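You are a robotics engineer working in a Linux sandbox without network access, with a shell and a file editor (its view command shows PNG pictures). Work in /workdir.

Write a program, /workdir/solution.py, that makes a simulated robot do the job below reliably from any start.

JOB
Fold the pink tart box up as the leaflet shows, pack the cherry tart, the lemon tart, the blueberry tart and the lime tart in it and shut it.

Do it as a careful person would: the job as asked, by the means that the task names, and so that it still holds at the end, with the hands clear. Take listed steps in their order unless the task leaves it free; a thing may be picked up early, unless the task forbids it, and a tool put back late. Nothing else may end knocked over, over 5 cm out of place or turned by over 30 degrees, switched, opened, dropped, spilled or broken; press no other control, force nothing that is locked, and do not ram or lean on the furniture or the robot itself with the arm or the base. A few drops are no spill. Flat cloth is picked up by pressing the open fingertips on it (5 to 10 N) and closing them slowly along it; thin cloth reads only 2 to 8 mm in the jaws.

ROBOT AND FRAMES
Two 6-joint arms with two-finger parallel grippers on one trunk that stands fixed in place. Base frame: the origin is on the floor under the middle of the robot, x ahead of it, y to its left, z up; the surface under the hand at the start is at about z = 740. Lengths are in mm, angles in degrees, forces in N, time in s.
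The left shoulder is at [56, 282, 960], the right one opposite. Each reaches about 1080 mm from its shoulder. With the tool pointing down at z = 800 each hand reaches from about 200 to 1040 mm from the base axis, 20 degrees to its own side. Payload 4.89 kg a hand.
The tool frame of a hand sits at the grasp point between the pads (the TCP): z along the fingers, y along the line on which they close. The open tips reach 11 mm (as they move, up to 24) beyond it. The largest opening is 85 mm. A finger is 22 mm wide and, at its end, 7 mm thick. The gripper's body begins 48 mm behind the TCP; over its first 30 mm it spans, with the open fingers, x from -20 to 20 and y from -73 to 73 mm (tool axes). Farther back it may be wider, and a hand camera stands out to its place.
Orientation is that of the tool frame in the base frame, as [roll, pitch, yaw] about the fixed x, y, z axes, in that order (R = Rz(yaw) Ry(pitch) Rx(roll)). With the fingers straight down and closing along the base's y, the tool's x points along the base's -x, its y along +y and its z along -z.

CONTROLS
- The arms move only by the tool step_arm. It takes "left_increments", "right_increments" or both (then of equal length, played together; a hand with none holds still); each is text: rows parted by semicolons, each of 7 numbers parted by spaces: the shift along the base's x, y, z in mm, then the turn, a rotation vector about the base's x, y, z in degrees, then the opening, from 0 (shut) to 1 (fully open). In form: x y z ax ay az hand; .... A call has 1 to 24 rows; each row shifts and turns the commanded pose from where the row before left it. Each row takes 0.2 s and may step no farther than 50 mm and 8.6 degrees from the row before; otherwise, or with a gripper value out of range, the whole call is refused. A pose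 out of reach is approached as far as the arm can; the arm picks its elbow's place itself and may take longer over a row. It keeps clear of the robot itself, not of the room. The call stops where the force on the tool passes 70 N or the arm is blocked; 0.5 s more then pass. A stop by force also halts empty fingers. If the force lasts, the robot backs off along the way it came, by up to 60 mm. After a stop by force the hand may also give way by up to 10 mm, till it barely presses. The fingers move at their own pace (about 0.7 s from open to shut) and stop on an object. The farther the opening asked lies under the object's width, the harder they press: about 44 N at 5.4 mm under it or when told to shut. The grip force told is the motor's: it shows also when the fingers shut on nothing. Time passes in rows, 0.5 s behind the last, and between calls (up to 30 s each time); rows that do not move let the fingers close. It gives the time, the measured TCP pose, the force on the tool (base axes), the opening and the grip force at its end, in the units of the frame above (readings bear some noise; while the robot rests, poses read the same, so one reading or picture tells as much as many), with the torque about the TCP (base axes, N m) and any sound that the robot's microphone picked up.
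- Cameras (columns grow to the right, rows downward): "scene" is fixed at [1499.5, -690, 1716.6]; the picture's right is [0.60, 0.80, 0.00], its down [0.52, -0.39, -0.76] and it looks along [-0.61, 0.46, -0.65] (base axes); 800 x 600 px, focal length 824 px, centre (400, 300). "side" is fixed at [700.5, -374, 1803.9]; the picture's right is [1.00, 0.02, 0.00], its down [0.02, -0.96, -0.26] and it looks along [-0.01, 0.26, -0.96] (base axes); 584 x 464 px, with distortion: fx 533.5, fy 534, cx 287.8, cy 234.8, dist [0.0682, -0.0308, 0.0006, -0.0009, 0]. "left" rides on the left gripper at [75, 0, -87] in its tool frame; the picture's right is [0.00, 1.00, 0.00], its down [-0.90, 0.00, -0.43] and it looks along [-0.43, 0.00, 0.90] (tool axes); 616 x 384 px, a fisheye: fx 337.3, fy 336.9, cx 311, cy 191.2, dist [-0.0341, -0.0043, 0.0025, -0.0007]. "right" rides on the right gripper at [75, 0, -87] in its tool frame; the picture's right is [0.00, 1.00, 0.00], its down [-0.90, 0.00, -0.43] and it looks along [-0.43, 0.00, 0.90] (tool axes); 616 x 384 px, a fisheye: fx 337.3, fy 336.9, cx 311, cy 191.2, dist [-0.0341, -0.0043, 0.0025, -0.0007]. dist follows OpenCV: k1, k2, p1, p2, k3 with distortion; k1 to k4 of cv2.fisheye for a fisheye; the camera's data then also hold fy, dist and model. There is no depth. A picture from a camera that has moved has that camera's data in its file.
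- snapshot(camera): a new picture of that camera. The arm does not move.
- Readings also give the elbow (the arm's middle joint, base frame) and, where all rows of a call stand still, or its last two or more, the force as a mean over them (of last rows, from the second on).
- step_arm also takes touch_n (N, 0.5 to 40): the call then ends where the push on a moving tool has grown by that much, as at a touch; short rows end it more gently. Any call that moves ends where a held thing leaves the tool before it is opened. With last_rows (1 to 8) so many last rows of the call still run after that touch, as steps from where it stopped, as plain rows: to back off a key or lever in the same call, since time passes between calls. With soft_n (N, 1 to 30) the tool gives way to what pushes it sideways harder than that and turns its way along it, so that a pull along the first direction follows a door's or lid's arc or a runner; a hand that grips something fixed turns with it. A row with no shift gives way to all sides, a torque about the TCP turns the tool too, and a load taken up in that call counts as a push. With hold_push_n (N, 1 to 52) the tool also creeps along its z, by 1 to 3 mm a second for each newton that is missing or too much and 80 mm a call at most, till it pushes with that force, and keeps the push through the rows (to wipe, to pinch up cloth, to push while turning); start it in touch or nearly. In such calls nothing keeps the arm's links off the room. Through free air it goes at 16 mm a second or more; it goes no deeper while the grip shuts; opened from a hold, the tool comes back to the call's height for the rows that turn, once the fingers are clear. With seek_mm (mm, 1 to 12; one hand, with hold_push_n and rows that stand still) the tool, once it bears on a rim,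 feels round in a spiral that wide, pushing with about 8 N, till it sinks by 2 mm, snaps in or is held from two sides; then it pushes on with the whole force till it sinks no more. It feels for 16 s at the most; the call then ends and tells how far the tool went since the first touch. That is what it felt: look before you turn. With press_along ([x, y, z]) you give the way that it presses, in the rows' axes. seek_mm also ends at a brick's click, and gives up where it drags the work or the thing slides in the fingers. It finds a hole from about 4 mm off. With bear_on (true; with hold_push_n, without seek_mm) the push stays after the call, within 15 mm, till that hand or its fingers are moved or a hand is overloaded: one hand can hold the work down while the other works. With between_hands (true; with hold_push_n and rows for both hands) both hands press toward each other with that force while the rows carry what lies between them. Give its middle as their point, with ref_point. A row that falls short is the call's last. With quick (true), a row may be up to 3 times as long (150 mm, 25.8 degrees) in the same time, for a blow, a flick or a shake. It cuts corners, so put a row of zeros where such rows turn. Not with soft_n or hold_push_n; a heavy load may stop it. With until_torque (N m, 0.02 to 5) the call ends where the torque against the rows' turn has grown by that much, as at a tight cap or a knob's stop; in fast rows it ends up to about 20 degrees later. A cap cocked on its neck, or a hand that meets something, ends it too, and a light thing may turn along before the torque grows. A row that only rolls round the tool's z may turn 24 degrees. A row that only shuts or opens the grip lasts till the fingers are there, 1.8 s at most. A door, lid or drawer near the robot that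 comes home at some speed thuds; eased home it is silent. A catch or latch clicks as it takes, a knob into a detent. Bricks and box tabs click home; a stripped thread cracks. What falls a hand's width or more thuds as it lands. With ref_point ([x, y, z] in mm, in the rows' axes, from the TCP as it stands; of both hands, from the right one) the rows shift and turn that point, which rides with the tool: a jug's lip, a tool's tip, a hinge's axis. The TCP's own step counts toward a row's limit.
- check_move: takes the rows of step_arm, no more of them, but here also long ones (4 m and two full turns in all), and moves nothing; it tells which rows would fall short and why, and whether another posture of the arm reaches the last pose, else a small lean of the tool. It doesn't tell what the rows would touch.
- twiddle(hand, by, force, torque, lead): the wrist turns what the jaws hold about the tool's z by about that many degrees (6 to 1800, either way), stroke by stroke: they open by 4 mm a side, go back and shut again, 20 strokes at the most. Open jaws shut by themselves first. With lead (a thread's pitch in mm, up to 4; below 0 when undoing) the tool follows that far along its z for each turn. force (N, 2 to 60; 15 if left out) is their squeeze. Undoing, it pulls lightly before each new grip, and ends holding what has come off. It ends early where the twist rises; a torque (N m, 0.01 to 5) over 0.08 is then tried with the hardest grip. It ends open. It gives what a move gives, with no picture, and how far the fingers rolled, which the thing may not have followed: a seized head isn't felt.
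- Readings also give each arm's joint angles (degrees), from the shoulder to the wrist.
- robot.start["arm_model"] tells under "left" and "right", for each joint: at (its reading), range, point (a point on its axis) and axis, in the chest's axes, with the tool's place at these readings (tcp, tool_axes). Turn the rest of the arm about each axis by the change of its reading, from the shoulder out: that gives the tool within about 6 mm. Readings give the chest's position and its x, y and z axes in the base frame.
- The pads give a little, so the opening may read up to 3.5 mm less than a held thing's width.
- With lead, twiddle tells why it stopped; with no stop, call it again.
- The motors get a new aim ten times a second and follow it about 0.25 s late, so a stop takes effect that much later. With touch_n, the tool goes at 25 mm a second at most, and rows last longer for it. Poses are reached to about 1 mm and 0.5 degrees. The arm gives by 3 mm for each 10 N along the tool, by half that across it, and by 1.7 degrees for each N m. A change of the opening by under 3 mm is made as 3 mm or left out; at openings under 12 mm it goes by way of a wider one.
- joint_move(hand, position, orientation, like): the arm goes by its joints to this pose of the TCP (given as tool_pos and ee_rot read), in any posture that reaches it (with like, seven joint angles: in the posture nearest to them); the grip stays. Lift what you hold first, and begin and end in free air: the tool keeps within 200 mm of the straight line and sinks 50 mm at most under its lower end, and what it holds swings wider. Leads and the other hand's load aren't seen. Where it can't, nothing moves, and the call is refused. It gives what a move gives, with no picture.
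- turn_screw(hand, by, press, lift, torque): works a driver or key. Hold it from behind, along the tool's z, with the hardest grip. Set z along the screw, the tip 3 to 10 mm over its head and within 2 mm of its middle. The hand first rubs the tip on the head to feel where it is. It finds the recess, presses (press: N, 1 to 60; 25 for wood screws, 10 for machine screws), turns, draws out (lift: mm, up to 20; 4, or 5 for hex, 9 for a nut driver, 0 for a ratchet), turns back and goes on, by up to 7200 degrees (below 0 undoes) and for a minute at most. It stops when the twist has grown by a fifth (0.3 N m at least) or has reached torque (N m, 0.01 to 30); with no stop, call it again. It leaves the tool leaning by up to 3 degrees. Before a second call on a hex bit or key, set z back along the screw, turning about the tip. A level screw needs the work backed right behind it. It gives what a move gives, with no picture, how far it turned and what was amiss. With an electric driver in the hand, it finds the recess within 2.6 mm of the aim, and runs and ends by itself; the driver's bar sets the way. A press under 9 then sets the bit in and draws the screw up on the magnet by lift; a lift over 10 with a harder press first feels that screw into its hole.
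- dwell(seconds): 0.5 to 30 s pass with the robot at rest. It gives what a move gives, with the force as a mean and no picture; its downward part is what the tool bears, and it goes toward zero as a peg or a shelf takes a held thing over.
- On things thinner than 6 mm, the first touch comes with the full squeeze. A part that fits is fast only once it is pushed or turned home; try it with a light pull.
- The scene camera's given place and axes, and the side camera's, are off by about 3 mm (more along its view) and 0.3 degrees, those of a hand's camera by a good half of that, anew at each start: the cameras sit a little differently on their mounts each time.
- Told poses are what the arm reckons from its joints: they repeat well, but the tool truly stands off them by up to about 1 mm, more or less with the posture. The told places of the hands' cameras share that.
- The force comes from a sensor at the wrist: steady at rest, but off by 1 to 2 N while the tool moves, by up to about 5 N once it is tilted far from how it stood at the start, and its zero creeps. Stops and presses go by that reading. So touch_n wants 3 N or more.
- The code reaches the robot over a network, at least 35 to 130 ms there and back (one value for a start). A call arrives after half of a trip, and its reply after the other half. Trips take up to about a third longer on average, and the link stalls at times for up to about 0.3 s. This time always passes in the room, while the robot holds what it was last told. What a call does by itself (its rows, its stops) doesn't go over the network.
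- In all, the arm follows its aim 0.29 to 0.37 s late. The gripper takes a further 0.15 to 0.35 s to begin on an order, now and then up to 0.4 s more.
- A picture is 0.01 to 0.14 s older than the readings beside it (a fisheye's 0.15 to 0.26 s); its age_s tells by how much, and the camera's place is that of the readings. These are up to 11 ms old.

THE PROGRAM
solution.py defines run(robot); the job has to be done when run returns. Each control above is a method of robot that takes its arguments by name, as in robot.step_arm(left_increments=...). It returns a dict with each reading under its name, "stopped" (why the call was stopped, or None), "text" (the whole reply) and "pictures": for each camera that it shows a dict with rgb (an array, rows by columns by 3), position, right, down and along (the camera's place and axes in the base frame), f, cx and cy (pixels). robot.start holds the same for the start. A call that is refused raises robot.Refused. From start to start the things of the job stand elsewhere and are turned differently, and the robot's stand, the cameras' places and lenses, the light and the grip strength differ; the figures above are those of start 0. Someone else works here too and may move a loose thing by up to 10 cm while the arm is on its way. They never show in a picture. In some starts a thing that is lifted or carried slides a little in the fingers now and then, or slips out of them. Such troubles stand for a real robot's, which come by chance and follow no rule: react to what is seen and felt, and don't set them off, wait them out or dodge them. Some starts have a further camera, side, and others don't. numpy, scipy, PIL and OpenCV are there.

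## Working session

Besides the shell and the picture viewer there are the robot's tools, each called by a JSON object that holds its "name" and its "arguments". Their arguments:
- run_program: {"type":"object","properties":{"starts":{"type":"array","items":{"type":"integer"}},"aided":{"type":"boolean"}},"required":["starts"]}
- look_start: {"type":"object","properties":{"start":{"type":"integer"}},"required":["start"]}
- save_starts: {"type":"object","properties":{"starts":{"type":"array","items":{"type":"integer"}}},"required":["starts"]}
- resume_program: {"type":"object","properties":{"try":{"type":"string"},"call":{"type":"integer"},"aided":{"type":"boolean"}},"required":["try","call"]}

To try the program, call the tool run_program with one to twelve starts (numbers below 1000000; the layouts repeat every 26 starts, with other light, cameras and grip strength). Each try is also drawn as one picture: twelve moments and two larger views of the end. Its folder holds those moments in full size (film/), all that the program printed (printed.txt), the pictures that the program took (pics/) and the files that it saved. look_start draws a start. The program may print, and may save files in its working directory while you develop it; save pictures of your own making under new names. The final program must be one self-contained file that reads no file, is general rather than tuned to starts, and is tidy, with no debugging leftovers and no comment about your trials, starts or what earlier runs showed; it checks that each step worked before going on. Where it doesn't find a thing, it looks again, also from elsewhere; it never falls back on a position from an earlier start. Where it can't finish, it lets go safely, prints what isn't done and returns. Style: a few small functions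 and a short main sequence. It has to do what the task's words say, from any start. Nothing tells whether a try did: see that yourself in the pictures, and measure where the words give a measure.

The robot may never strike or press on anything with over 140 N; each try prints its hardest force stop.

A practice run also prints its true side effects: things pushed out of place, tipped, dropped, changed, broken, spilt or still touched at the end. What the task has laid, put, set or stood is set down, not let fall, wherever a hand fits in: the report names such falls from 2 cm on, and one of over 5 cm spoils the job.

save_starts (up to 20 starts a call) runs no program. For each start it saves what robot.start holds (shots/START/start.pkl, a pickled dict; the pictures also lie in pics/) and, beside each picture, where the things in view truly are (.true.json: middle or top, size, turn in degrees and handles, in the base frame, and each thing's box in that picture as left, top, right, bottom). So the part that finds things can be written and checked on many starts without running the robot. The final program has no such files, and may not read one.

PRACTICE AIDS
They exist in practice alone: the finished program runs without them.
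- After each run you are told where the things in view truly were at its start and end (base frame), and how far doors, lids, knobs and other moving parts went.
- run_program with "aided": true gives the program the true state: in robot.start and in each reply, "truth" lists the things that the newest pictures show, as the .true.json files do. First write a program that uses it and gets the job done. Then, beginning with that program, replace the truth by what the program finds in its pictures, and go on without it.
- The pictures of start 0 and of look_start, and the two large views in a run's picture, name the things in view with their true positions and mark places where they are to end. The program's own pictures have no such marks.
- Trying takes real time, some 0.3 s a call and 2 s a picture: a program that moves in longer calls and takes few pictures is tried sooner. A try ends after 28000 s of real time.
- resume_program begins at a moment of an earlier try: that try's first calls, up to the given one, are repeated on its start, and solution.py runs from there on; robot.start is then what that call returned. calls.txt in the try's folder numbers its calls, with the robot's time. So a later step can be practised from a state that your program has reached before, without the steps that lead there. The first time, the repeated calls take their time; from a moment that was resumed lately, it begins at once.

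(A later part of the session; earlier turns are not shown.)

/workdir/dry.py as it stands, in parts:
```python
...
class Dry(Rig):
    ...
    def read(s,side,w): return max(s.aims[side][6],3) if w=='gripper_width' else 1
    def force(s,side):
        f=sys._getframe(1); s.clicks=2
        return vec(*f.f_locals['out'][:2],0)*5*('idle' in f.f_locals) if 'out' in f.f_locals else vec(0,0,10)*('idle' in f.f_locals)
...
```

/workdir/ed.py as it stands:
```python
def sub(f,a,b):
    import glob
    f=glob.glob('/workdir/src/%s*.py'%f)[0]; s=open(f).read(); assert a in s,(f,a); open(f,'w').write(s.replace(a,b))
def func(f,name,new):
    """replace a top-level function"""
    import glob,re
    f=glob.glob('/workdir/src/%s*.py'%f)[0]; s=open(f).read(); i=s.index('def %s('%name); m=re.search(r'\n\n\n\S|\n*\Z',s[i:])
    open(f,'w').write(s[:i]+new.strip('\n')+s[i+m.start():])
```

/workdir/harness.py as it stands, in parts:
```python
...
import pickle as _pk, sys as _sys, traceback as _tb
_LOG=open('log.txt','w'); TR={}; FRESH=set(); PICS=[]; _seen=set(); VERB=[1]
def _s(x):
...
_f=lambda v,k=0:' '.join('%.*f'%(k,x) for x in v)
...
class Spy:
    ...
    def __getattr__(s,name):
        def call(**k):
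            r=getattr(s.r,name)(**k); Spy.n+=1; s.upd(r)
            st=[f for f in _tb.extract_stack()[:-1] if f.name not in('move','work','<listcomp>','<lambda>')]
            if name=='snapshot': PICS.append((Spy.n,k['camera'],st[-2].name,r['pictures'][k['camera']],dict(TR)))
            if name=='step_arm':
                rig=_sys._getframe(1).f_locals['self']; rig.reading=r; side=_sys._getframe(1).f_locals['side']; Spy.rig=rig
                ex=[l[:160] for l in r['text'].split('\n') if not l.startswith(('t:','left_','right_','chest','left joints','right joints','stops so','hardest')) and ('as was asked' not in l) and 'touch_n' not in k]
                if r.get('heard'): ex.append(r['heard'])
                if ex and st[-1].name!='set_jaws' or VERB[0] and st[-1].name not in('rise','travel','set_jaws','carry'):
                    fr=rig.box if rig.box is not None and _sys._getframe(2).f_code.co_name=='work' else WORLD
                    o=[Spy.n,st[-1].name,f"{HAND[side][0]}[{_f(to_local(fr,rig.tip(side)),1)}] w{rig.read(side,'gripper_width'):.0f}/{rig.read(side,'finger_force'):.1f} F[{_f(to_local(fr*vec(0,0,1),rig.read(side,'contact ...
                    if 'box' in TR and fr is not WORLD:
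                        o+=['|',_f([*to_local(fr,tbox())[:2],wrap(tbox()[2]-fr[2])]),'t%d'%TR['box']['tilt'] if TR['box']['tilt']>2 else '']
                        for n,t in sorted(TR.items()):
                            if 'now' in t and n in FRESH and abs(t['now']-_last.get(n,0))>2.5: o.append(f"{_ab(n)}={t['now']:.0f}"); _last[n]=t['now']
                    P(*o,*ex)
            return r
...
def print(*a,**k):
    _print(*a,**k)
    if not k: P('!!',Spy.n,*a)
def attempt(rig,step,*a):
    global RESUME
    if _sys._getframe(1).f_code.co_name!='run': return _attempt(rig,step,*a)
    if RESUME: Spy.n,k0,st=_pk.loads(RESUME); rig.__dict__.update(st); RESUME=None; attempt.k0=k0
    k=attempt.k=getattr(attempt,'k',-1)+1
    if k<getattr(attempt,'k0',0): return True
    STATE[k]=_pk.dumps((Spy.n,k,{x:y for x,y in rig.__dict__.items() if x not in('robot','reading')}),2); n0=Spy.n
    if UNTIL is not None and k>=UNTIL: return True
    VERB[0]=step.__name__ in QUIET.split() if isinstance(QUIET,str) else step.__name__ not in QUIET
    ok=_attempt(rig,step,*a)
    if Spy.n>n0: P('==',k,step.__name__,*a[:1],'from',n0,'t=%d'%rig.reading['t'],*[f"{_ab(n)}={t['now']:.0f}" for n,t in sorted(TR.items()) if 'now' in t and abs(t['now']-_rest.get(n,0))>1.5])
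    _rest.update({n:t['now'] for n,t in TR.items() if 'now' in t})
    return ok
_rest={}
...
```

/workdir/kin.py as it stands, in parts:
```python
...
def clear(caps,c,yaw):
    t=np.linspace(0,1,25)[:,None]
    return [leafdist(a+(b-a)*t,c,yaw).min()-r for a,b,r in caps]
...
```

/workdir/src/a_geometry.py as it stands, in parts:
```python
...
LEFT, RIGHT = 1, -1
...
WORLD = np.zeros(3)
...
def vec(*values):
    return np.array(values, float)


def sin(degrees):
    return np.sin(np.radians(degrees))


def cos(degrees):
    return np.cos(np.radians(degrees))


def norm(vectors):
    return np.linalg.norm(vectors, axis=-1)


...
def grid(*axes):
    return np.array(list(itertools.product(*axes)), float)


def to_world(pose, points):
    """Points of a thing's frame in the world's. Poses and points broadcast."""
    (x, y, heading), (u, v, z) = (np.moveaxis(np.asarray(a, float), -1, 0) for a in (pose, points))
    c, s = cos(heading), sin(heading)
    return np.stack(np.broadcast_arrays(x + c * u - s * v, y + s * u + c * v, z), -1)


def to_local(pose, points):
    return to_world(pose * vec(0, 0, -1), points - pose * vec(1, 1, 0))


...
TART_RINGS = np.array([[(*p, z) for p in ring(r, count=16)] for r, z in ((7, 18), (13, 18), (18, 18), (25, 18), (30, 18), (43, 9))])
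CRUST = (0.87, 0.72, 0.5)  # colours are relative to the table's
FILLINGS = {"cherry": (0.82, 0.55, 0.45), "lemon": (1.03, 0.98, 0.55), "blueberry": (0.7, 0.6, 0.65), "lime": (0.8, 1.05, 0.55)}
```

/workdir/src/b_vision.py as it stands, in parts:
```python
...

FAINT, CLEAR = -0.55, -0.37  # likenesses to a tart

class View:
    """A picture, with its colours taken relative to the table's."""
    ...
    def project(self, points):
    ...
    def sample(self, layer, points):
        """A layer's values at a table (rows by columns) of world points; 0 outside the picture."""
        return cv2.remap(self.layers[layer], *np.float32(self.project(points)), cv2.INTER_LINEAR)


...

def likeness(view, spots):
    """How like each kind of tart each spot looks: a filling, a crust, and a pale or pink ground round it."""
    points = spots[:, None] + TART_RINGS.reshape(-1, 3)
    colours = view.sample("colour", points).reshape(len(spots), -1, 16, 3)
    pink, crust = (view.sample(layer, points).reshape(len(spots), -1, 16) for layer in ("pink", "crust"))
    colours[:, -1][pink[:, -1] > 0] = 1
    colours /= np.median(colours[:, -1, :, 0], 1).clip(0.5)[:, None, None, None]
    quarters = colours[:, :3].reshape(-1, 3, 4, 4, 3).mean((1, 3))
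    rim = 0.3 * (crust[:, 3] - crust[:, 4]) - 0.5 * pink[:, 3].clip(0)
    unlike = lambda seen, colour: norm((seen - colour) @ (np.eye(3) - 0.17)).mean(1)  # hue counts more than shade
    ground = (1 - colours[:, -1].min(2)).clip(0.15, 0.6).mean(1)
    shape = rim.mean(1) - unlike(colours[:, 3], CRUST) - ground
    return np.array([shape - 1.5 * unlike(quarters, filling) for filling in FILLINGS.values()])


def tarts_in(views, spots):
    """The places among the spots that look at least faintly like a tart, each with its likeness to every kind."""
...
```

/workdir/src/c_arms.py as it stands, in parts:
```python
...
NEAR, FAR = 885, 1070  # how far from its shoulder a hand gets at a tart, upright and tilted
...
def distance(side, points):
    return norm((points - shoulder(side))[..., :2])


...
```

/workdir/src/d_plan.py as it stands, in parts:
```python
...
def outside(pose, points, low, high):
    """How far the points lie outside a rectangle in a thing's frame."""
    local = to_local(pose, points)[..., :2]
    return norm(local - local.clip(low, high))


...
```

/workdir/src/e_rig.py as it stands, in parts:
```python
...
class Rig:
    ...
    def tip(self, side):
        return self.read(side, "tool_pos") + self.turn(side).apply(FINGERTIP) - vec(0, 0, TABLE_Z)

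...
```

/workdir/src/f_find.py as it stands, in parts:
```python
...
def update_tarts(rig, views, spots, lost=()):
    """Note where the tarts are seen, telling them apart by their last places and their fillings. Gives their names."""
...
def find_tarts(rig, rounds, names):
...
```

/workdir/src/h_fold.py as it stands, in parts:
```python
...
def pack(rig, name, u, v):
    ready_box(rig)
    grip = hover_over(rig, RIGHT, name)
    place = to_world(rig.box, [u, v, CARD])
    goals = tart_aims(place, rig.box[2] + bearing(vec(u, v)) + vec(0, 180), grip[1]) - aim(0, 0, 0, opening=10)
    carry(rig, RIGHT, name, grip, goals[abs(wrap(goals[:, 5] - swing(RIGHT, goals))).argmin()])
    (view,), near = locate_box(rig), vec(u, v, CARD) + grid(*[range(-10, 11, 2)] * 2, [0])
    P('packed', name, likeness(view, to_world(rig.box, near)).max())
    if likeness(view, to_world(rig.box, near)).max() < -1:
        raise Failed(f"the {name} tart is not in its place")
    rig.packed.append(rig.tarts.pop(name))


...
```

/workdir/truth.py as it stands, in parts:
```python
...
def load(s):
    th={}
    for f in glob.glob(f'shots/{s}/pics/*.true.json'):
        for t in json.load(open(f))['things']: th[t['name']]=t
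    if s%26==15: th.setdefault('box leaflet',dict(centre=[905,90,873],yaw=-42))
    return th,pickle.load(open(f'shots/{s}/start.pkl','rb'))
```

View /workdir/v.png

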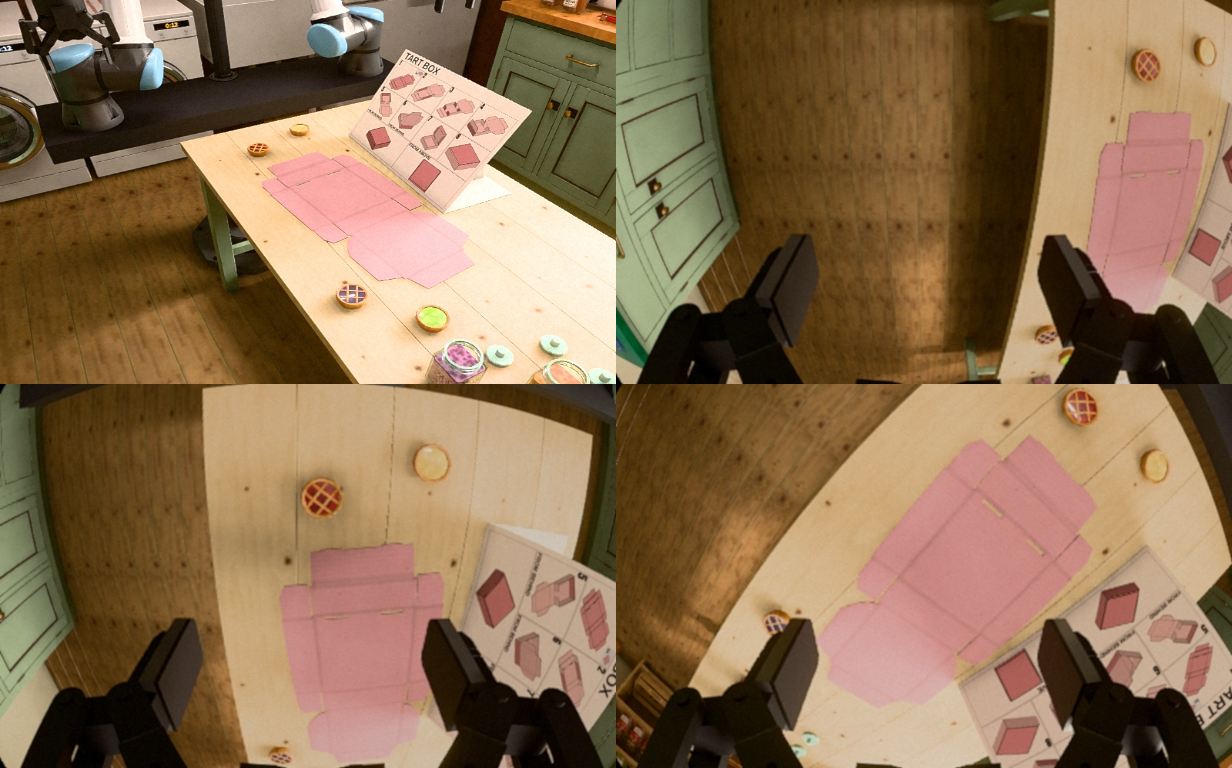

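```bash
cd /workdir && cat > tt3.py <<'E'
import pickle,glob,sys
exec(''.join(open(f).read() for f in sorted(glob.glob('src/[a-f]*.py'))))
if len(sys.argv)>1: exec(open(sys.argv[1]).read())
L=pickle.load(open('layouts.pkl','rb')); runs={}
for f in sorted(glob.glob('runs/0[5-9]*/pics.pkl')):
    PI=pickle.load(open(f,'rb'))
    if PI and PI[0][0]<8: runs[int(f.split('start')[1].split('/')[0])]=[p for p in PI if p[2] in('look_round','tarts_round')]
far={};near={};false=[];nf=[];wrong=[]
G=grid(range(-8,9,2),range(-8,9,2),[0])
for s,PI in runs.items():
    tb,b,l,T=L[s%26]
    V=[View(p[3]) for p in PI[:2]]
    spots=to_world(tb,grid(range(20,1000,6),range(20,620,6),[0])); spots=spots[(np.minimum(distance(LEFT,spots),distance(RIGHT,spots))<FAR+60)&(outside(l,spots,(-210,0),(210,500))>10)]
    for n,t in T.items():
        k=np.max([likeness(v,t+G) for v in V],(0,2)); far.setdefault(n,[]).append((round(float(k.max()),2),s))
        if list(FILLINGS)[k.argmax()]!=n and k.max()>FAINT: wrong.append((s,n))
    for p,k in tarts_in(V,spots[np.min([norm(spots-t) for t in T.values()],0)>50]): false.append((round(float(max(k.values())),2),s,*map(int,p[:2])))
    for p in [p for p in PI if p[2]=='tarts_round'][::2]:
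        v=View(p[3]); TT={n:vec(*p[4][n+' tart']['centre'][:2],0) for n in T if n+' tart' in p[4]}
        c=p[3]; g=np.array(c['position'])+np.array(c['along'])*(c['position'][2]-750)/max(-c['along'][2],.5); g[2]=0
        n=min(TT,key=lambda n:norm(TT[n]-g)); near.setdefault(n,[]).append((round(float(likeness(v,TT[n]+G).max()),2),s,p[0]))
        sp=TT[n]+grid(*[range(-135,135,5)]*2,[0]); sp=sp[np.min([norm(sp-t) for t in TT.values()],0)>50]; nf.append((round(float(likeness(v,sp).max()),2),s,p[0]))
print(len(runs),'runs')
for n in far: print('far',n,*sorted(far[n])[:5],np.median([x[0] for x in far[n]])); print('near',n,*sorted(near[n])[:5],np.median([x[0] for x in near[n]]))
print('false',*sorted(false)[::-1][:8]); print('near false',*sorted(nf)[::-1][:6]); print('wrong',wrong)
E
time python3 tt3.py
```

```text
Traceback (most recent call last):
  File "/workdir/tt3.py", line 15, in <module>
    k=np.max([likeness(v,t+G) for v in V],(0,2)); far.setdefault(n,[]).append((round(float(k.max()),2),s))
numpy.exceptions.AxisError: axis 2 is out of bounds for array of dimension 1

real	0m2.334s
user	0m0.892s
sys	0m1.544s
```

```bash
cd /workdir && sed -i "s/if PI and PI\[0\]\[0\]<8:/if PI and PI[0][0]<8 and PI[3][2]=='look_round':/" tt3.py && time python3 tt3.py
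```

```text
30 runs
far cherry (-0.24, 41) (-0.2, 49) (-0.17, 51) (-0.14, 28) (-0.09, 38) -0.01
near cherry (-0.64, 30, 358) (-0.54, 48, 153) (-0.38, 51, 473) (-0.3, 27, 450) (-0.28, 28, 442) -0.01
far lemon (-0.46, 34) (-0.44, 41) (-0.38, 35) (-0.35, 27) (-0.34, 45) -0.14
near lemon (-0.8, 64, 396) (-0.54, 29, 41) (-0.54, 29, 453) (-0.45, 49, 48) (-0.44, 50, 49) -0.155
far blueberry (-1.12, 64) (-1.09, 51) (-1.01, 58) (-0.97, 36) (-0.96, 42) -0.39
near blueberry (-0.33, 27, 164) (-0.33, 31, 47) (-0.31, 29, 132) (-0.3, 43, 99) (-0.29, 36, 109) -0.03
far lime (-0.98, 27) (-0.94, 48) (-0.76, 34) (-0.76, 41) (-0.45, 50) -0.11499999999999999
near lime (-0.6, 73, 170) (-0.57, 50, 159) (-0.55, 49, 154) (-0.52, 44, 126) (-0.52, 49, 140) -0.13
false (-0.46, 43, 350, -171) (-0.47, 50, 369, -169) (-0.48, 43, 528, 49) (-0.5, 43, 933, 321) (-0.52, 66, 935, -633) (-0.52, 66, 895, -614) (-0.53, 92, 803, -593) (-0.54, 50, 540, 152)
near false (-0.45, 45, 41) (-0.45, 44, 82) (-0.48, 42, 89) (-0.48, 37, 16) (-0.48, 30, 420) (-0.48, 27, 49)
wrong [(41, 'cherry'), (28, 'cherry'), (49, 'cherry'), (49, 'lemon'), (64, 'cherry'), (43, 'blueberry'), (58, 'cherry')]
real	0m26.937s
user	0m26.572s
sys	0m1.983s
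```

```bash
cd /workdir && cat > t.py <<'E'
import pickle,glob
exec(''.join(open(f).read() for f in sorted(glob.glob('src/[a-f]*.py'))))
def get(s,c):
    for f in sorted(glob.glob('runs/0[5-9]*_start%d/pics.pkl'%s))[::-1]:
        PI=pickle.load(open(f,'rb'))
        if PI and PI[0][0]<8: return min(PI,key=lambda p:abs(p[0]-c))
ims=[]
for s,c,n in [(34,10,'lemon'),(41,10,'lemon'),(35,10,'lemon'),(64,396,'lemon'),(29,41,'lemon'),(29,453,'lemon'),(49,48,'lemon'),(50,49,'lemon'),(30,358,'cherry'),(48,153,'cherry'),(73,170,'lime'),(50,159,'lime')]:
    p=get(s,c); v=View(p[3]); t=vec(*p[4][n+' tart']['centre'][:2],0); G=t+grid(range(-8,9),range(-8,9),[0]); t=G[likeness(v,G).max(0).argmax()]
    x,y=v.project(t+vec(0,0,18)); r=max(30,1.7*np.ptp(v.project(t+TART_RINGS[4])[0])/2)
    ims.append(cv2.resize(cv2.getRectSubPix(p[3]['rgb'],(int(2*r),)*2,(float(x),float(y))),(150,150))[...,::-1])
    pts=t+TART_RINGS; c=v.sample('colour',pts); print(s,n,c[:3].mean((0,1)).round(2),c[3].mean(0).round(2),np.median(c[5],0).round(2),v.sample('crust',pts).mean(1).round(1),v.sample('pink',pts)[3].clip(0).mean().round(2))
cv2.imwrite('v.png',np.vstack([np.hstack(ims[:6]),np.hstack(ims[6:])]))
E
python3 t.py
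```

```text
34 lemon [1.06 1.07 1.  ] [0.95 0.82 0.67] [1.04 1.04 1.1 ] [-0.4 -0.4 -0.6  1.  -0.  -0.4] 0.0
41 lemon [1.   1.   0.91] [0.94 0.85 0.67] [1.   0.99 0.98] [-0.3 -0.7 -0.4  0.9 -0.  -0.4] 0.0
35 lemon [1.01 1.01 0.88] [0.94 0.81 0.64] [1.   0.98 0.97] [-0.3 -0.5 -0.5  1.  -0.1 -0.4] 0.0
64 lemon [1.19 1.19 0.65] [0.87 0.73 0.51] [0.95 0.95 1.1 ] [-0.2  0.1 -0.1  0.1 -0.7  0.1] 0.0
29 lemon [0.7  0.66 0.11] [0.55 0.42 0.13] [0.76 0.75 0.72] [-0.2  0.1  0.5  0.7 -0.8 -0.3] 0.0
29 lemon [0.89 0.85 0.22] [0.68 0.53 0.23] [0.73 0.73 0.69] [ 0.2  0.   0.2  0.8 -1.  -0.2] 0.0
49 lemon [0.8  0.76 0.12] [0.68 0.52 0.18] [1.   0.99 0.98] [ 0.4  0.1  0.3  0.8 -0.9 -0.3] 0.0
50 lemon [1.02 1.   0.61] [0.74 0.59 0.34] [0.99 1.   1.01] [-0.4 -0.1 -0.1  0.5 -0.6 -0.2] 0.0
30 cherry [0.69 0.44 0.34] [0.61 0.44 0.23] [1.01 1.   0.97] [-0.  -0.2 -0.4  0.6 -0.1 -0.5] 0.06
48 cherry [0.92 0.86 0.95] [0.83 0.69 0.51] [0.97 0.98 1.02] [-1.  -0.5 -0.4  0.9  0.3 -0.3] 0.0
73 lime [0.85 1.1  0.98] [0.8  0.67 0.44] [0.97 0.96 0.95] [ 0.3 -0.4 -0.9  0.6 -0.5 -0.3] 0.0
50 lime [0.64 0.92 0.3 ] [0.76 0.67 0.3 ] [0.95 0.91 0.74] [ 0.1 -0.3 -0.5  0.6 -0.2  0. ] 0.0
```

View /workdir/v.png

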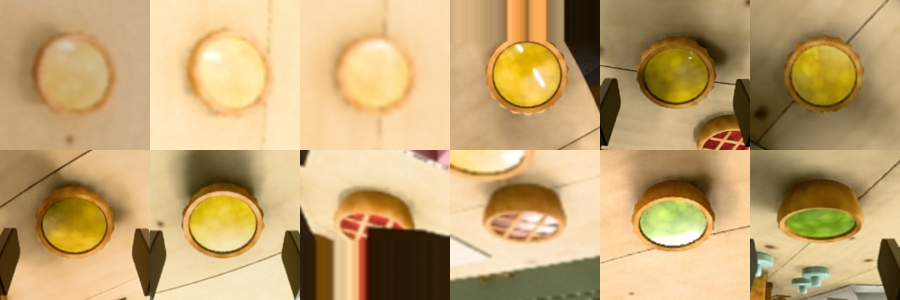

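```bash
cd /workdir && python3 - <<'E'
s=open('tt3.py').read()
s=s.replace("far={};","err=[];far={};").replace("        sp=TT[n]+grid(","        GG=grid(range(-10,11),range(-10,11),[0]); k=likeness(v,TT[n]+GG).max(0); err.append(norm(GG[k.argmax()]))\n        sp=TT[n]+grid(")
s=s.replace("for n in far: print('far',n,*sorted(far[n])[:5],np.median([x[0] for x in far[n]])); print('near',n,*sorted(near[n])[:5],np.median([x[0] for x in near[n]]))","for n in far: print(n[:3],'far',*np.percentile([x[0] for x in far[n]],(0,5,20,50)).round(2),'near',*np.percentile([x[0] for x in near[n]],(0,3,6,20,50)).round(2))")
s=s.replace("print('false',*sorted(false)[::-1][:8]); print('near false',*sorted(nf)[::-1][:6]); print('wrong',wrong)","print('false',*[x[:2] for x in sorted(false)[::-1][:4]],'near',*sorted(nf)[::-1][:3],'wrong',len(wrong),'err',np.percentile(err,(50,90,97)).round(1))")
open('tt3.py','w').write(s)
T='''
def likeness(view, spots):
    points = spots[:, None] + TART_RINGS.reshape(-1, 3)
    colours = view.sample("colour", points).reshape(len(spots), -1, 16, 3)
    pink, crust = (view.sample(layer, points).reshape(len(spots), -1, 16) for layer in ("pink", "crust"))
    colours[:, -1][pink[:, -1] > 0] = 1
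    colours /= np.median(colours[:, -1, :, 0], 1).clip(0.5)[:, None, None, None]
    quarters = colours[:, :3].reshape(-1, 3, 4, 4, 3).mean((1, 3))
    rim = %s - 0.5 * pink[:, 3].clip(0)
    unlike = lambda seen, colour, ks: np.min([norm((seen - 1 + k * (1 - vec(*colour))) @ (np.eye(3) - 0.17)).mean(1) for k in ks], 0)
    ground = (1 - colours[:, -1].min(2)).clip(0.15, 0.6).mean(1)
    shape = rim.mean(1) - %s * unlike(colours[:, 3], CRUST, %s) - ground
    return np.array([shape - 1.5 * unlike(quarters, filling, %s) for filling in FILLINGS.values()])
'''
for i,a in enumerate([("0.3*(crust[:,3]-crust[:,4])",1,(1,1.5),(0.5,1,1.6)),("0.4*crust[:,3]-0.25*crust[:,4]",1,(1,1.5),(0.5,1,1.6)),("0.4*crust[:,3]-0.25*crust[:,4]",1.5,(0.9,1.2,1.5),(0.5,1,1.6)),("0.3*(crust[:,3]-crust[:,4])",1,(1,),(1,))]): open('/tmp/lk%d.py'%i,'w').write(T%a)
E
export OMP_NUM_THREADS=1; (for i in 0 1; do python3 tt3.py /tmp/lk$i.py > /tmp/o$i; done & for i in 2 3; do python3 tt3.py /tmp/lk$i.py >/tmp/o$i; done; wait); for i in 3 0 1 2; do echo == $i; tail -n 5 /tmp/o$i; done
```

```text
== 3
che far -0.24 -0.19 -0.08 -0.01 near -0.64 -0.37 -0.27 -0.12 -0.01
lem far -0.46 -0.41 -0.31 -0.14 near -0.8 -0.54 -0.47 -0.3 -0.16
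blu far -1.12 -1.05 -0.86 -0.39 near -0.33 -0.31 -0.29 -0.16 -0.03
lim far -0.98 -0.86 -0.26 -0.12 near -0.6 -0.54 -0.51 -0.28 -0.13
false (-0.46, 43) (-0.47, 50) (-0.48, 43) (-0.5, 43) near (-0.45, 45, 41) (-0.45, 44, 82) (-0.48, 42, 89) wrong 7 err [2.1 4.1 6.1]
== 0
che far -0.17 -0.09 -0.06 0.04 near -0.59 -0.37 -0.27 -0.12 0.01
lem far -0.16 -0.13 -0.03 0.02 near -0.79 -0.41 -0.36 -0.23 -0.1
blu far -0.99 -0.96 -0.75 -0.39 near -0.33 -0.28 -0.23 -0.12 -0.02
lim far -0.98 -0.86 -0.26 -0.12 near -0.52 -0.43 -0.37 -0.23 -0.09
false (-0.37, 43) (-0.38, 43) (-0.38, 13) (-0.39, 43) near (-0.32, 28, 141) (-0.33, 44, 32) (-0.36, 73, 34) wrong 1 err [2.  4.  6.1]
== 1
che far -0.17 -0.08 0.01 0.08 near -0.53 -0.31 -0.26 -0.1 0.04
lem far -0.08 -0.04 0.05 0.1 near -0.79 -0.39 -0.35 -0.21 -0.06
blu far -1.0 -0.97 -0.74 -0.34 near -0.27 -0.21 -0.17 -0.08 0.04
lim far -1.03 -0.83 -0.19 -0.04 near -0.45 -0.37 -0.33 -0.2 -0.06
false (-0.33, 43) (-0.34, 43) (-0.35, 43) (-0.36, 50) near (-0.32, 44, 32) (-0.32, 28, 141) (-0.33, 43, 392) wrong 2 err [2.  4.  6.1]
== 2
che far -0.21 -0.12 -0.03 0.04 near -0.66 -0.39 -0.32 -0.17 -0.03
lem far -0.12 -0.07 0.0 0.06 near -0.91 -0.47 -0.44 -0.29 -0.14
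blu far -1.19 -1.16 -0.89 -0.43 near -0.37 -0.31 -0.26 -0.14 -0.02
lim far -1.22 -0.99 -0.27 -0.1 near -0.53 -0.47 -0.43 -0.28 -0.12
false (-0.37, 43) (-0.37, 43) (-0.4, 43) (-0.41, 43) near (-0.36, 30, 334) (-0.36, 28, 141) (-0.37, 43, 392) wrong 2 err [2.2 4.1 6.1]
```

```bash
cd /workdir && python3 - <<'E'
from ed import *
sub('b','FAINT, CLEAR = -0.55, -0.37','FAINT, CLEAR = -0.5, -0.26')
func('b','likeness','''def unlike(seen, colour, strengths):
    """How far colours are from one that glare may pale and shade deepen. Hue counts more than brightness."""
    return np.min([norm((seen - 1 + k * (1 - vec(*colour))) @ (np.eye(3) - 0.17)).mean(1) for k in strengths], 0)


def likeness(view, spots):
    """How like each kind of tart each spot looks: a filling, a crust, and a pale or pink ground round it."""
    points = spots[:, None] + TART_RINGS.reshape(-1, 3)
    colours = view.sample("colour", points).reshape(len(spots), -1, 16, 3)
    pink, crust = (view.sample(layer, points).reshape(len(spots), -1, 16) for layer in ("pink", "crust"))
    colours[:, -1][pink[:, -1] > 0] = 1
    colours /= np.median(colours[:, -1, :, 0], 1).clip(0.5)[:, None, None, None]
    quarters = colours[:, :3].reshape(-1, 3, 4, 4, 3).mean((1, 3))
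    rim = 0.4 * crust[:, 3] - 0.25 * crust[:, 4] - 0.5 * pink[:, 3].clip(0)
    ground = (1 - colours[:, -1].min(2)).clip(0.15, 0.6).mean(1)
    shape = rim.mean(1) - unlike(colours[:, 3], CRUST, (1, 1.5)) - ground
    return np.array([shape - 1.5 * unlike(quarters, filling, (0.5, 1, 1.6)) for filling in FILLINGS.values()])
''')
E
cat > tt4.py <<'E'
import pickle,glob,sys,types,time
exec(''.join(open(f).read() for f in sorted(glob.glob('src/[a-f]*.py'))))
L=pickle.load(open('layouts.pkl','rb')); runs={}
for f in sorted(glob.glob('runs/0[5-9]*/pics.pkl')):
    PI=pickle.load(open(f,'rb'))
    if PI and PI[0][0]<8 and PI[3][2]=='look_round' and PI[3][4]: runs[int(f.split('start')[1].split('/')[0])]=PI
N=0;miss=[];packed=[];empty=[];mv=[0,0,0];out=[]
for s,PI in runs.items():
    tb,b,l,T=L[s%26]; V=[]
    for p in PI[3:11]:
        if p[2]!='look_round': break
        V.append(View(p[3]))
    rig=types.SimpleNamespace(table=tb,leaflet=l,tarts=dict.fromkeys(FILLINGS),packed=[])
    try: find_tarts(rig,[V[:k] for k in (2,5,8) if k<=len(V)]+[V+[View(PI[0][3])]],list(T)); e={n[:3]:round(norm(rig.tarts[n]-T[n])) for n in T}; out.append((s,max(e.values())))
    except Failed: out.append((s,'more',len(V)))
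    for p in PI:
        TT={n:vec(*p[4][n+' tart']['centre']) for n in T if n+' tart' in p[4]}
        if p[2]=='tarts_round' and len(TT)==4:
            v=View(p[3]); c=p[3]; g=np.array(c['position'])+np.array(c['along'])*(c['position'][2]-750)/max(-c['along'][2],.5)
            rig.packed=[t*vec(1,1,0) for t in TT.values() if t[2]>752]; TT={n:t*vec(1,1,0) for n,t in TT.items() if t[2]<752}
            if not TT: continue
            n=min(TT,key=lambda n:norm(TT[n]-g)); rig.tarts=dict(TT); N+=1
            seen=update_tarts(rig,[v],TT[n]+grid(*[range(-135,135,5)]*2,[0]))
            if n not in seen or any(norm(rig.tarts[k]-TT[k])>14 for k in seen): miss.append((s,p[0],n[:3],n in seen,{k[:3]:round(norm(rig.tarts[k]-TT[k])) for k in seen}))
            a=np.random.rand()*360; rig.tarts=dict(TT); rig.tarts[n]=TT[n]+80*vec(cos(a),sin(a),0)
            seen=update_tarts(rig,[v],rig.tarts[n]+grid(*[range(-135,135,5)]*2,[0])); mv[0 if n not in seen else 1 if norm(rig.tarts[n]-TT[n])<14 else 2]+=1
        if p[2]=='overview' and p[4].get('back wall',{}).get('now',0)>20 and p[4].get('lid',{}).get('now',0)<20:
            v=View(p[3]); B=vec(*p[4]['box']['centre'][:2],p[4]['box']['yaw']+90)
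            for n,(u,w) in {"cherry": (-31, -33), "lemon": (35, -33), "blueberry": (35, 33), "lime": (-31, 33)}.items():
                (packed if norm((TT[n]-to_world(B,[u,w,0]))[:2])<12 else empty).append(likeness(v,to_world(B,vec(u,w,3)+grid(*[range(-10,11,2)]*2,[0]))).max())
print(out); print(N,miss); print('moved: unseen,right,wrong',mv); print('packed',np.percentile(packed,(0,2,5,50)).round(2),'empty',np.percentile(empty,(50,95,98,100)).round(2))
E
time python3 tt4.py
```

```text
[(13, 8), (26, 3), (35, 6), (66, 4), (31, 5), (38, 14), (41, 9), (28, 7), (48, 4), (30, 6), (46, 8), (49, 10), (27, 8), (29, 4), (51, 2), (57, 7), (64, 3), (92, 4), (33, 4), (34, 8), (36, 6), (37, 2), (42, 4), (43, 6), (44, 2), (45, 4), (50, 5), (58, 10), (61, 8), (73, 5)]
527 [(31, 117, 'che', False, {}), (31, 120, 'che', False, {}), (31, 134, 'che', False, {}), (31, 139, 'che', False, {}), (31, 142, 'che', False, {}), (30, 358, 'che', False, {}), (30, 450, 'lim', False, {}), (46, 379, 'lem', False, {'blu': 0}), (49, 140, 'lim', False, {}), (49, 147, 'lim', False, {}), (49, 154, 'lim', False, {}), (57, 138, 'che', False, {}), (57, 141, 'che', False, {}), (57, 157, 'che', False, {}), (57, 162, 'che', False, {}), (57, 165, 'che', False, {}), (64, 396, 'lem', False, {})]
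moved: unseen,right,wrong [51, 473, 3]
packed [-0.3  -0.24 -0.15 -0.02] empty [-1.32 -1.19 -1.07 -0.97]
real	2m15.988s
user	2m8.796s
sys	0m8.572s
```

```bash
cd /workdir && python3 - <<'E'
from ed import *
sub('h','.max() < -1:','.max() < FAINT - 0.15:')
s=open('harness.py').read()
s=s.replace("                    if 'box' in TR and fr is not WORLD:","                    if rig.holder==-side: o+=['H[%s|%s]'%(_f(rig.force(-side)),_f(to_local(fr,rig.tip(-side)),1))]\n                    if 'box' in TR and fr is not WORLD:")
s=s.replace("                ex=[l[:160]","                if rig.holder==-side: HF.append(round(norm(rig.force(-side))))\n                ex=[l[:160]").replace("VERB=[1]","VERB=[1]; HF=[]")
s=s.replace("'t=%d'%rig.reading['t'],","'t=%d'%rig.reading['t'],'H%d-%d'%(min(HF),max(HF)) if HF else '',").replace("    _rest.update(","    HF.clear(); _rest.update(")
open('harness.py','w').write(s)
E
Q="'all fold_front'" ./R 077_start50 10 11
```

```text
077_start50 call 247
```

{"name": "resume_program", "arguments": {"try": "077_start50", "call": 247, "aided": true}}

```text
start 50: the program ran to its end; ended at 617 s after 50 calls; force stops 0; side effects: tart box is still touched; picture: runs/078_start50/film.png
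truly, at the start (base frame, mm): pink tart box middle [603.0, -8.0, 741.0], turned -94.0 degrees; cherry tart middle [382.0, -125.0, 750.0], turned 176.0 degrees; pink tart box inside top [605.0, -8.0, 743.0], turned -94.0 degrees; lemon tart middle [298.0, 87.0, 750.0], turned -66.0 degrees; blueberry tart middle [996.0, -191.0, 750.0], turned 53.0 degrees; lime tart middle [1028.0, -11.0, 750.0], turned -119.0 degrees; box leaflet middle [733.0, 275.0, 873.0], turned -1.0 degrees; pink tart box left side middle [610.0, 99.0, 741.0], turned to -0.0 degrees (shut 90.0, open 0.0); pink tart box left back ear middle [721.0, 92.0, 741.0], turned to 0.0 degrees (shut 90.0, open 0.0); pink tart box right side middle [597.0, -115.0, 741.0], turned to -0.0 degrees (shut 90.0, open 0.0); pink tart box right back ear middle [708.0, -121.0, 741.0], turned to 0.0 degrees (shut 90.0, open 0.0); pink tart box left front ear middle [497.0, 106.0, 741.0], turned to -0.0 degrees (shut 90.0, open 0.0); pink tart box right front ear middle [484.0, -108.0, 741.0], turned to -0.0 degrees (shut 90.0, open 0.0); pink tart box left lid wing middle [831.0, 75.0, 741.0], turned to 0.0 degrees (shut 90.0, open 0.0); pink tart box right lid wing middle [819.0, -118.0, 741.0], turned to 0.0 degrees (shut 90.0, open 0.0); pink tart box back wall middle [715.0, -15.0, 741.0], turned to -0.0 degrees (shut 90.0, open 0.0)
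truly, at the end (base frame, mm): pink tart box middle [533.0, -90.0, 741.0], turned -99.0 degrees; cherry tart middle [463.0, 189.0, 750.0], turned -169.0 degrees; pink tart box inside top [534.0, -90.0, 743.0], turned -99.0 degrees; lemon tart middle [297.0, 88.0, 750.0], turned -66.0 degrees; blueberry tart middle [393.0, 143.0, 750.0], turned 97.0 degrees; lime tart middle [543.0, 122.0, 750.0], turned -96.0 degrees; pink tart box back wall middle [643.0, -108.0, 742.0], turned to 0.0 degrees (shut 90.0, open 0.0); pink tart box left back ear middle [628.0, -51.0, 767.0], turned to 79.4 degrees (shut 90.0, open 0.0); pink tart box right back ear middle [613.0, -158.0, 767.0], turned to 76.9 degrees (shut 90.0, open 0.0); pink tart box wall top middle [450.0, -77.0, 793.0], turned to 89.0 degrees (shut 90.0, open 0.0); pink tart box inner wall middle [454.0, -77.0, 767.0], turned to 90.2 degrees (shut 90.0, open 0.0); pink tart box front wall middle [447.0, -76.0, 767.0], turned to 89.4 degrees (shut 90.0, open 0.0); pink tart box left side middle [546.0, -9.0, 767.0], turned to 89.2 degrees (shut 90.0, open 0.0); pink tart box left front ear middle [459.0, -25.0, 767.0], turned to 89.6 degrees (shut 90.0, open 0.0); pink tart box right side middle [520.0, -171.0, 767.0], turned to 89.2 degrees (shut 90.0, open 0.0); pink tart box right front ear middle [442.0, -129.0, 767.0], turned to 89.6 degrees (shut 90.0, open 0.0)
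truly, parts that move: pink tart box left side turns from 90 (shut) to 0 (open) degrees: -0 at the start, -0 to 143.3 on the way, 89.2 at the end; pink tart box left back ear turns from 90 (shut) to 0 (open) degrees: 0 at the start, -18.1 to 148.7 on the way, 79.4 at the end; pink tart box right side turns from 90 (shut) to 0 (open) degrees: -0 at the start, -0 to 143.4 on the way, 89.2 at the end; pink tart box right back ear turns from 90 (shut) to 0 (open) degrees: 0 at the start, -18.1 to 150 on the way, 76.9 at the end; pink tart box left front ear turns from 90 (shut) to 0 (open) degrees: -0 at the start, -18.1 to 150.3 on the way, 89.6 at the end; pink tart box right front ear turns from 90 (shut) to 0 (open) degrees: -0 at the start, -18.1 to 149.1 on the way, 89.6 at the end; pink tart box left lid wing turns from 90 (shut) to 0 (open) degrees: 0 at the start, 0 to 0.1 on the way, 0.1 at the end; pink tart box right lid wing turns from 90 (shut) to 0 (open) degrees: 0 at the start, 0 to 0 on the way, 0 at the end
```

```bash
cd /workdir && ./L 60 | cut -c1-125
```

```text
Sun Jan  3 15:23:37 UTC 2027
/workdir/runs/078_start50
255 bear_on l[66.2 -3.2 5.7] w0/28.8 F[-4 3 45] | 1 0 1  lbe=79 lfe=77 ls=75 rbe=77 rfe=76 rs=75
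258 hold r[576.4 -237.7 99.5] w0/31.5 F[-1 0 0] H[-4 2 45|596.1 -102.2 5.7]
261 feel_edge r[-213.2 -0.8 0.1] w0/30.7 F[0 -0 0] H[-4 3 45|66.4 -3.3 5.7] | 2 0 1 
262 feel_edge r[-202.4 0.2 0.1] w0/28.6 F[-8 0 1] H[-3 2 45|66.6 -3.4 5.6] | 2 -1 1 
263 pry r[-202.9 -0.3 7.5] w0/28.7 F[-12 0 0] H[-1 2 44|66.3 -3.6 5.5] | 1 -1 1 
264 raise_front r[-211.0 0.1 -0.4] w0/31.3 F[-0 0 0] H[-2 1 44|66.4 -3.6 5.5] | 1 -1 1 
265 pry r[-159.6 0.6 50.6] w0/28.8 F[-3 -0 1] H[-1 1 44|66.8 -3.7 5.5] | 2 -0 1  fw=7 iw=15 wt=58
266 raise_front r[-211.3 0.5 0.2] w0/31.4 F[0 -0 0] H[-1 1 44|66.8 -3.7 5.5] | 2 -0 1  fw=0 iw=3 wt=27
267 raise_front r[-182.0 0.6 6.6] w0/31.6 F[-1 1 -0] H[-1 0 44|66.8 -3.7 5.5] | 2 -0 1  wt=30
268 raise_front r[-158.3 0.7 21.6] w0/31.4 F[-2 1 -1] H[-0 1 44|66.8 -3.7 5.5] | 2 -0 1  fw=9 iw=8 wt=45
269 raise_front r[-68.2 0.5 68.2] w0/30.6 F[-2 -1 3] H[-0 0 44|66.7 -3.7 5.7] | 2 -0 1  fw=93 lfe=107 rfe=107
270 raise_front r[-71.1 0.9 63.1] w0/31.4 F[-0 -1 7] H[-0 1 44|66.7 -3.7 5.8] | 2 -0 1 
273 stand_up l[95.7 44.3 49.7] w0/31.6 F[-0 -0 5] | 2 -0 1  lfe=99 ls=90 wt=53
274 stand_up l[95.4 51.6 66.0] w0/31.2 F[-1 0 -0] | 3 -0 1  lfe=96
277 stand_up l[95.2 -44.6 49.7] w0/31.5 F[-0 1 4] | 3 -0 1  lfe=90 rfe=90 rs=91
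278 stand_up l[94.8 -52.2 67.0] w0/31.0 F[-1 0 -0] | 3 -0 1 
281 bear_on l[66.3 -3.6 5.7] w0/28.5 F[-8 4 50] | 3 -0 1  rs=88
282 roll_front r[-61.7 1.2 47.2] w0/32.5 F[-2 -0 14] H[-7 4 50|66.6 -3.8 5.7] | 4 -0 1  iw=15 wt=98
283 roll_front r[-54.7 1.0 11.8] w0/31.8 F[6 -1 8] H[-7 4 50|66.6 -4.0 5.7] | 4 -0 1  fw=89 iw=62
284 lock_front r[-54.4 0.8 10.8] w0/30.6 F[4 0 6] H[-7 4 50|66.6 -4.0 5.7] | 4 -0 1 
285 lock_front r[-58.1 0.7 11.5] w0/31.9 F[21 1 2] H[-9 3 52|66.3 -4.1 5.6] | 3 -0 1  iw=81 wt=84
286 lock_front r[-60.7 0.8 11.7] w0/31.5 F[22 1 4] H[-9 3 51|66.1 -4.1 5.6] | 3 -0 1  iw=92 wt=77
287 lock_front r[-63.2 0.7 11.9] w0/31.7 F[24 -0 3] H[-10 3 51|65.9 -4.2 5.6] | 3 -0 1  iw=100 wt=73
288 lock_front r[-66.9 0.8 11.7] w0/30.3 F[23 -1 3] H[-10 3 51|65.5 -4.1 5.5] | 3 -0 -0  iw=109 wt=70
289 lock_front r[-68.0 0.7 11.5] w0/31.2 F[28 -1 2] H[-11 3 52|65.3 -4.2 5.5] | 2 -0 -0 
290 lock_front r[-68.7 1.1 11.5] w0/30.8 F[35 -1 0] H[-14 3 52|64.4 -4.3 5.7] | 1 -1 -0  wt=73
291 lock_front r[-67.8 0.8 8.2] w0/31.4 F[0 -0 1] H[-12 3 51|64.4 -4.5 5.7] | 1 -1 -0  iw=99 wt=80
292 lock_front r[-68.8 1.1 8.6] w0/31.0 F[23 -2 -4] H[-13 3 52|64.3 -4.5 5.7] | 1 -1 -0  heard: click, click click, click
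293 lock_front r[-69.4 1.2 8.8] w0/31.2 F[33 -1 -8] H[-16 3 53|63.9 -4.5 5.7] | 1 -1 -0 
294 lock_front r[-70.8 1.7 8.8] w0/31.3 F[36 1 -8] H[-19 1 52|62.5 -4.6 5.5] | -1 -1 -0 
295 lock_front r[-84.5 1.1 69.7] w0/30.9 F[0 0 0] H[-15 0 50|62.9 -4.6 5.5] | -0 -1 -0 
296 lock_front r[-82.7 1.7 53.1] w0/28.7 F[-3 -3 32] H[-13 -0 48|63.2 -4.6 5.5] | -0 -1 -0  iw=91 wt=88
== 10 fold_front from 247 t=617 H44-55 fw=89 iw=90 lbe=79 lfe=90 ls=89 rbe=77 rfe=90 rs=89 wt=89
calls 297
```

```bash
cd /workdir && sed -n 30,48p runs/077_start43/calls.txt | tr '\n' ';'; head -12 runs/077_start43/log.txt | cut -c1-150; cat > solution.py <<'E'
def show(r): print(r['t'],r['left_contact_force'],r['left_tool_pos'],r['left_gripper_width'],r['left_finger_force'],r['right_tool_pos'],r['right_contact_force'],r.get('stopped'))
def run(robot):
    show(robot.start)
    r=robot.step_arm(right_increments=';'.join(['0 0 -1.5 0 0 0 0']*10),touch_n=3); show(r)
    for _ in range(6): show(robot.step_arm(right_increments='0 0 0.1 0 0 0 0'))
E
```

```text
30 56.3 s step_arm;31 57.4 s dwell;32 57.5 s snapshot;33 62.2 s step_arm;34 63.3 s dwell;35 63.4 s snapshot;36 66.3 s step_arm;37 71.8 s step_arm;38 73.6 s step_arm;39 76.2 s step_arm;40 77.3 s dwell;41 77.4 s snapshot;42 80.1 s step_arm;43 82.1 s step_arm;44 84.0 s step_arm;45 86.0 s step_arm;46 87.5 s step_arm;47 91.0 s step_arm;48 96.5 s step_arm;== 0 survey from 0 t=19
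hover cherry (0 0) 100 che:(1.4 4.2) (-2 4 0)
hover cherry (0 0) 26 che:(2.4 2.2) (1 -2 0)
squeeze 4 49.6 2.9
carried 35 35 (408.9 215.3 2.6) 49.3 2
== 1 stage_tarts from 13 t=57
hold seen (1 -1) -0.2
45 feel_edge r[1.0 -145.9 0.3] w0/29.8 F[-1 0 1] | 2 -2 0  stopped in row 7 (left hand): the force on the tool passed its limit at 70 N (the readings 
!! 45 fold_side: the right arm stopped in row 7 (left hand): the force on the tool passed its limit at 70 N (the readings are from after the stop); th
hold seen (0.9 -0.6) -0.1
edge 3.3 floor -0.2 over -20
confirm right side 0.00 0.06 err ((2.4 -3.4) -0.3)
```

{"name": "resume_program", "arguments": {"try": "077_start43", "call": 44, "aided": true}}

```text
start 43: the program ran to its end; ended at 91 s after 7 calls; force stops 0; side effects: tart box is still touched; picture: runs/079_start43/film.png
truly, at the start (base frame, mm): pink tart box middle [648.0, -109.0, 741.0], turned -113.0 degrees; cherry tart middle [361.0, -126.0, 750.0], turned 40.0 degrees; pink tart box inside top [650.0, -109.0, 743.0], turned -113.0 degrees; lemon tart middle [355.0, 141.0, 750.0], turned -151.0 degrees; blueberry tart middle [897.0, 71.0, 750.0], turned -13.0 degrees; lime tart middle [990.0, 62.0, 750.0], turned -47.0 degrees; box leaflet middle [704.0, 239.0, 873.0], turned 3.0 degrees; pink tart box right back ear middle [710.0, -250.0, 741.0], turned to 0.0 degrees (shut 90.0, open 0.0); pink tart box right lid wing middle [816.0, -284.0, 741.0], turned to 0.0 degrees (shut 90.0, open 0.0); pink tart box right side middle [607.0, -207.0, 741.0], turned to -0.0 degrees (shut 90.0, open 0.0); pink tart box back wall middle [752.0, -152.0, 741.0], turned to -0.0 degrees (shut 90.0, open 0.0); pink tart box lid middle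 [850.0, -193.0, 741.0], turned to -0.0 degrees (shut 90.0, open 0.0); pink tart box left front ear middle [586.0, 34.0, 741.0], turned to -0.0 degrees (shut 90.0, open 0.0); pink tart box lid flap middle [945.0, -233.0, 741.0], turned to 0.0 degrees (shut 90.0, open 0.0); pink tart box right front ear middle [503.0, -164.0, 741.0], turned to -0.0 degrees (shut 90.0, open 0.0); pink tart box inner wall middle [492.0, -43.0, 741.0], turned to -0.0 degrees (shut 90.0, open 0.0)
truly, at the end (base frame, mm): pink tart box middle [648.0, -109.0, 741.0], turned -113.0 degrees; cherry tart middle [407.0, 213.0, 750.0], turned 57.0 degrees; pink tart box inside top [650.0, -109.0, 743.0], turned -113.0 degrees; lemon tart middle [355.0, 141.0, 750.0], turned -151.0 degrees; blueberry tart middle [897.0, 71.0, 750.0], turned -13.0 degrees; lime tart middle [990.0, 62.0, 750.0], turned -47.0 degrees; pink tart box right side middle [607.0, -207.0, 742.0], turned to 0.0 degrees (shut 90.0, open 0.0); pink tart box left side middle [690.0, -10.0, 741.0], turned to 0.0 degrees (shut 90.0, open 0.0); pink tart box right front ear middle [503.0, -164.0, 742.0], turned to -0.0 degrees (shut 90.0, open 0.0); pink tart box front wall middle [545.0, -65.0, 742.0], turned to 0.0 degrees (shut 90.0, open 0.0); pink tart box right back ear middle [710.0, -251.0, 742.0], turned to 0.0 degrees (shut 90.0, open 0.0); pink tart box left front ear middle [586.0, 34.0, 742.0], turned to 0.0 degrees (shut 90.0, open 0.0); pink tart box back wall middle [752.0, -152.0, 741.0], turned to 0.0 degrees (shut 90.0, open 0.0); pink tart box left back ear middle [793.0, -53.0, 741.0], turned to 0.0 degrees (shut 90.0, open 0.0); pink tart box wall top middle [518.0, -54.0, 742.0], turned to -0.0 degrees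 (shut 90.0, open 0.0); pink tart box inner wall middle [492.0, -43.0, 742.0], turned to -0.0 degrees (shut 90.0, open 0.0)
truly, parts that move: pink tart box right back ear turns from 90 (shut) to 0 (open) degrees: 0 at the start, 0 to 0 on the way, 0 at the end; pink tart box right lid wing turns from 90 (shut) to 0 (open) degrees: 0 at the start, 0 to 0 on the way, 0 at the end; pink tart box right side turns from 90 (shut) to 0 (open) degrees: -0 at the start, -0 to -0 on the way, 0 at the end; pink tart box back wall turns from 90 (shut) to 0 (open) degrees: -0 at the start, -0 to -0 on the way, 0 at the end; pink tart box lid turns from 90 (shut) to 0 (open) degrees: -0 at the start, -0 to -0 on the way, -0 at the end; pink tart box left front ear turns from 90 (shut) to 0 (open) degrees: -0 at the start, -0 to -0 on the way, 0 at the end; pink tart box lid flap turns from 90 (shut) to 0 (open) degrees: 0 at the start, 0 to 0 on the way, 0 at the end; pink tart box right front ear turns from 90 (shut) to 0 (open) degrees: -0 at the start, -0 to -0 on the way, -0 at the end
84.0 [-4.2, 1.6, 44.6] [664.7, -63.0, 754.7] 85.5 1.8 [588.5, -245.3, 764.1] [-0.1, 0.9, 1.5] stopped in row 7 (right hand): the force on the tool changed by as much as was asked; the commanded pose now lies on the row's line, as far along as the tool got
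85.1 [-4.3, 1.5, 44.7] [664.7, -63.0, 754.7] 85.5 0.9 [589.2, -245.5, 763.8] [-1.1, -0.2, 2.0] stopped in row 3 (right hand): the force on the tool changed by as much as was asked; the commanded pose now lies on the row's line, as far along as the tool got
86.1 [-4.2, 1.3, 44.6] [664.7, -63.0, 754.7] 85.5 0.9 [588.4, -245.4, 764.0] [0.6, -0.1, 1.3] None
87.0 [-4.2, 1.3, 44.5] [664.7, -63.0, 754.7] 85.5 1.6 [588.4, -245.4, 764.0] [0.4, -0.2, 1.1] None
88.0 [-4.2, 1.1, 44.7] [664.7, -63.0, 754.7] 85.5 1.3 [588.4, -245.4, 764.0] [0.2, -0.1, 1.1] None
88.9 [-4.4, 1.3, 44.7] [664.8, -63.0, 754.7] 85.5 1.5 [589.1, -245.0, 764.5] [0.0, -0.1, -0.1] None
89.9 [-4.2, 1.2, 44.7] [664.8, -63.0, 754.7] 85.5 1.5 [589.2, -245.0, 764.6] [-0.1, -0.1, -0.1] None
90.8 [-4.1, 1.6, 44.5] [664.8, -63.1, 754.7] 85.5 1.1 [589.2, -245.0, 764.6] [-0.1, -0.1, 0.3] None
```

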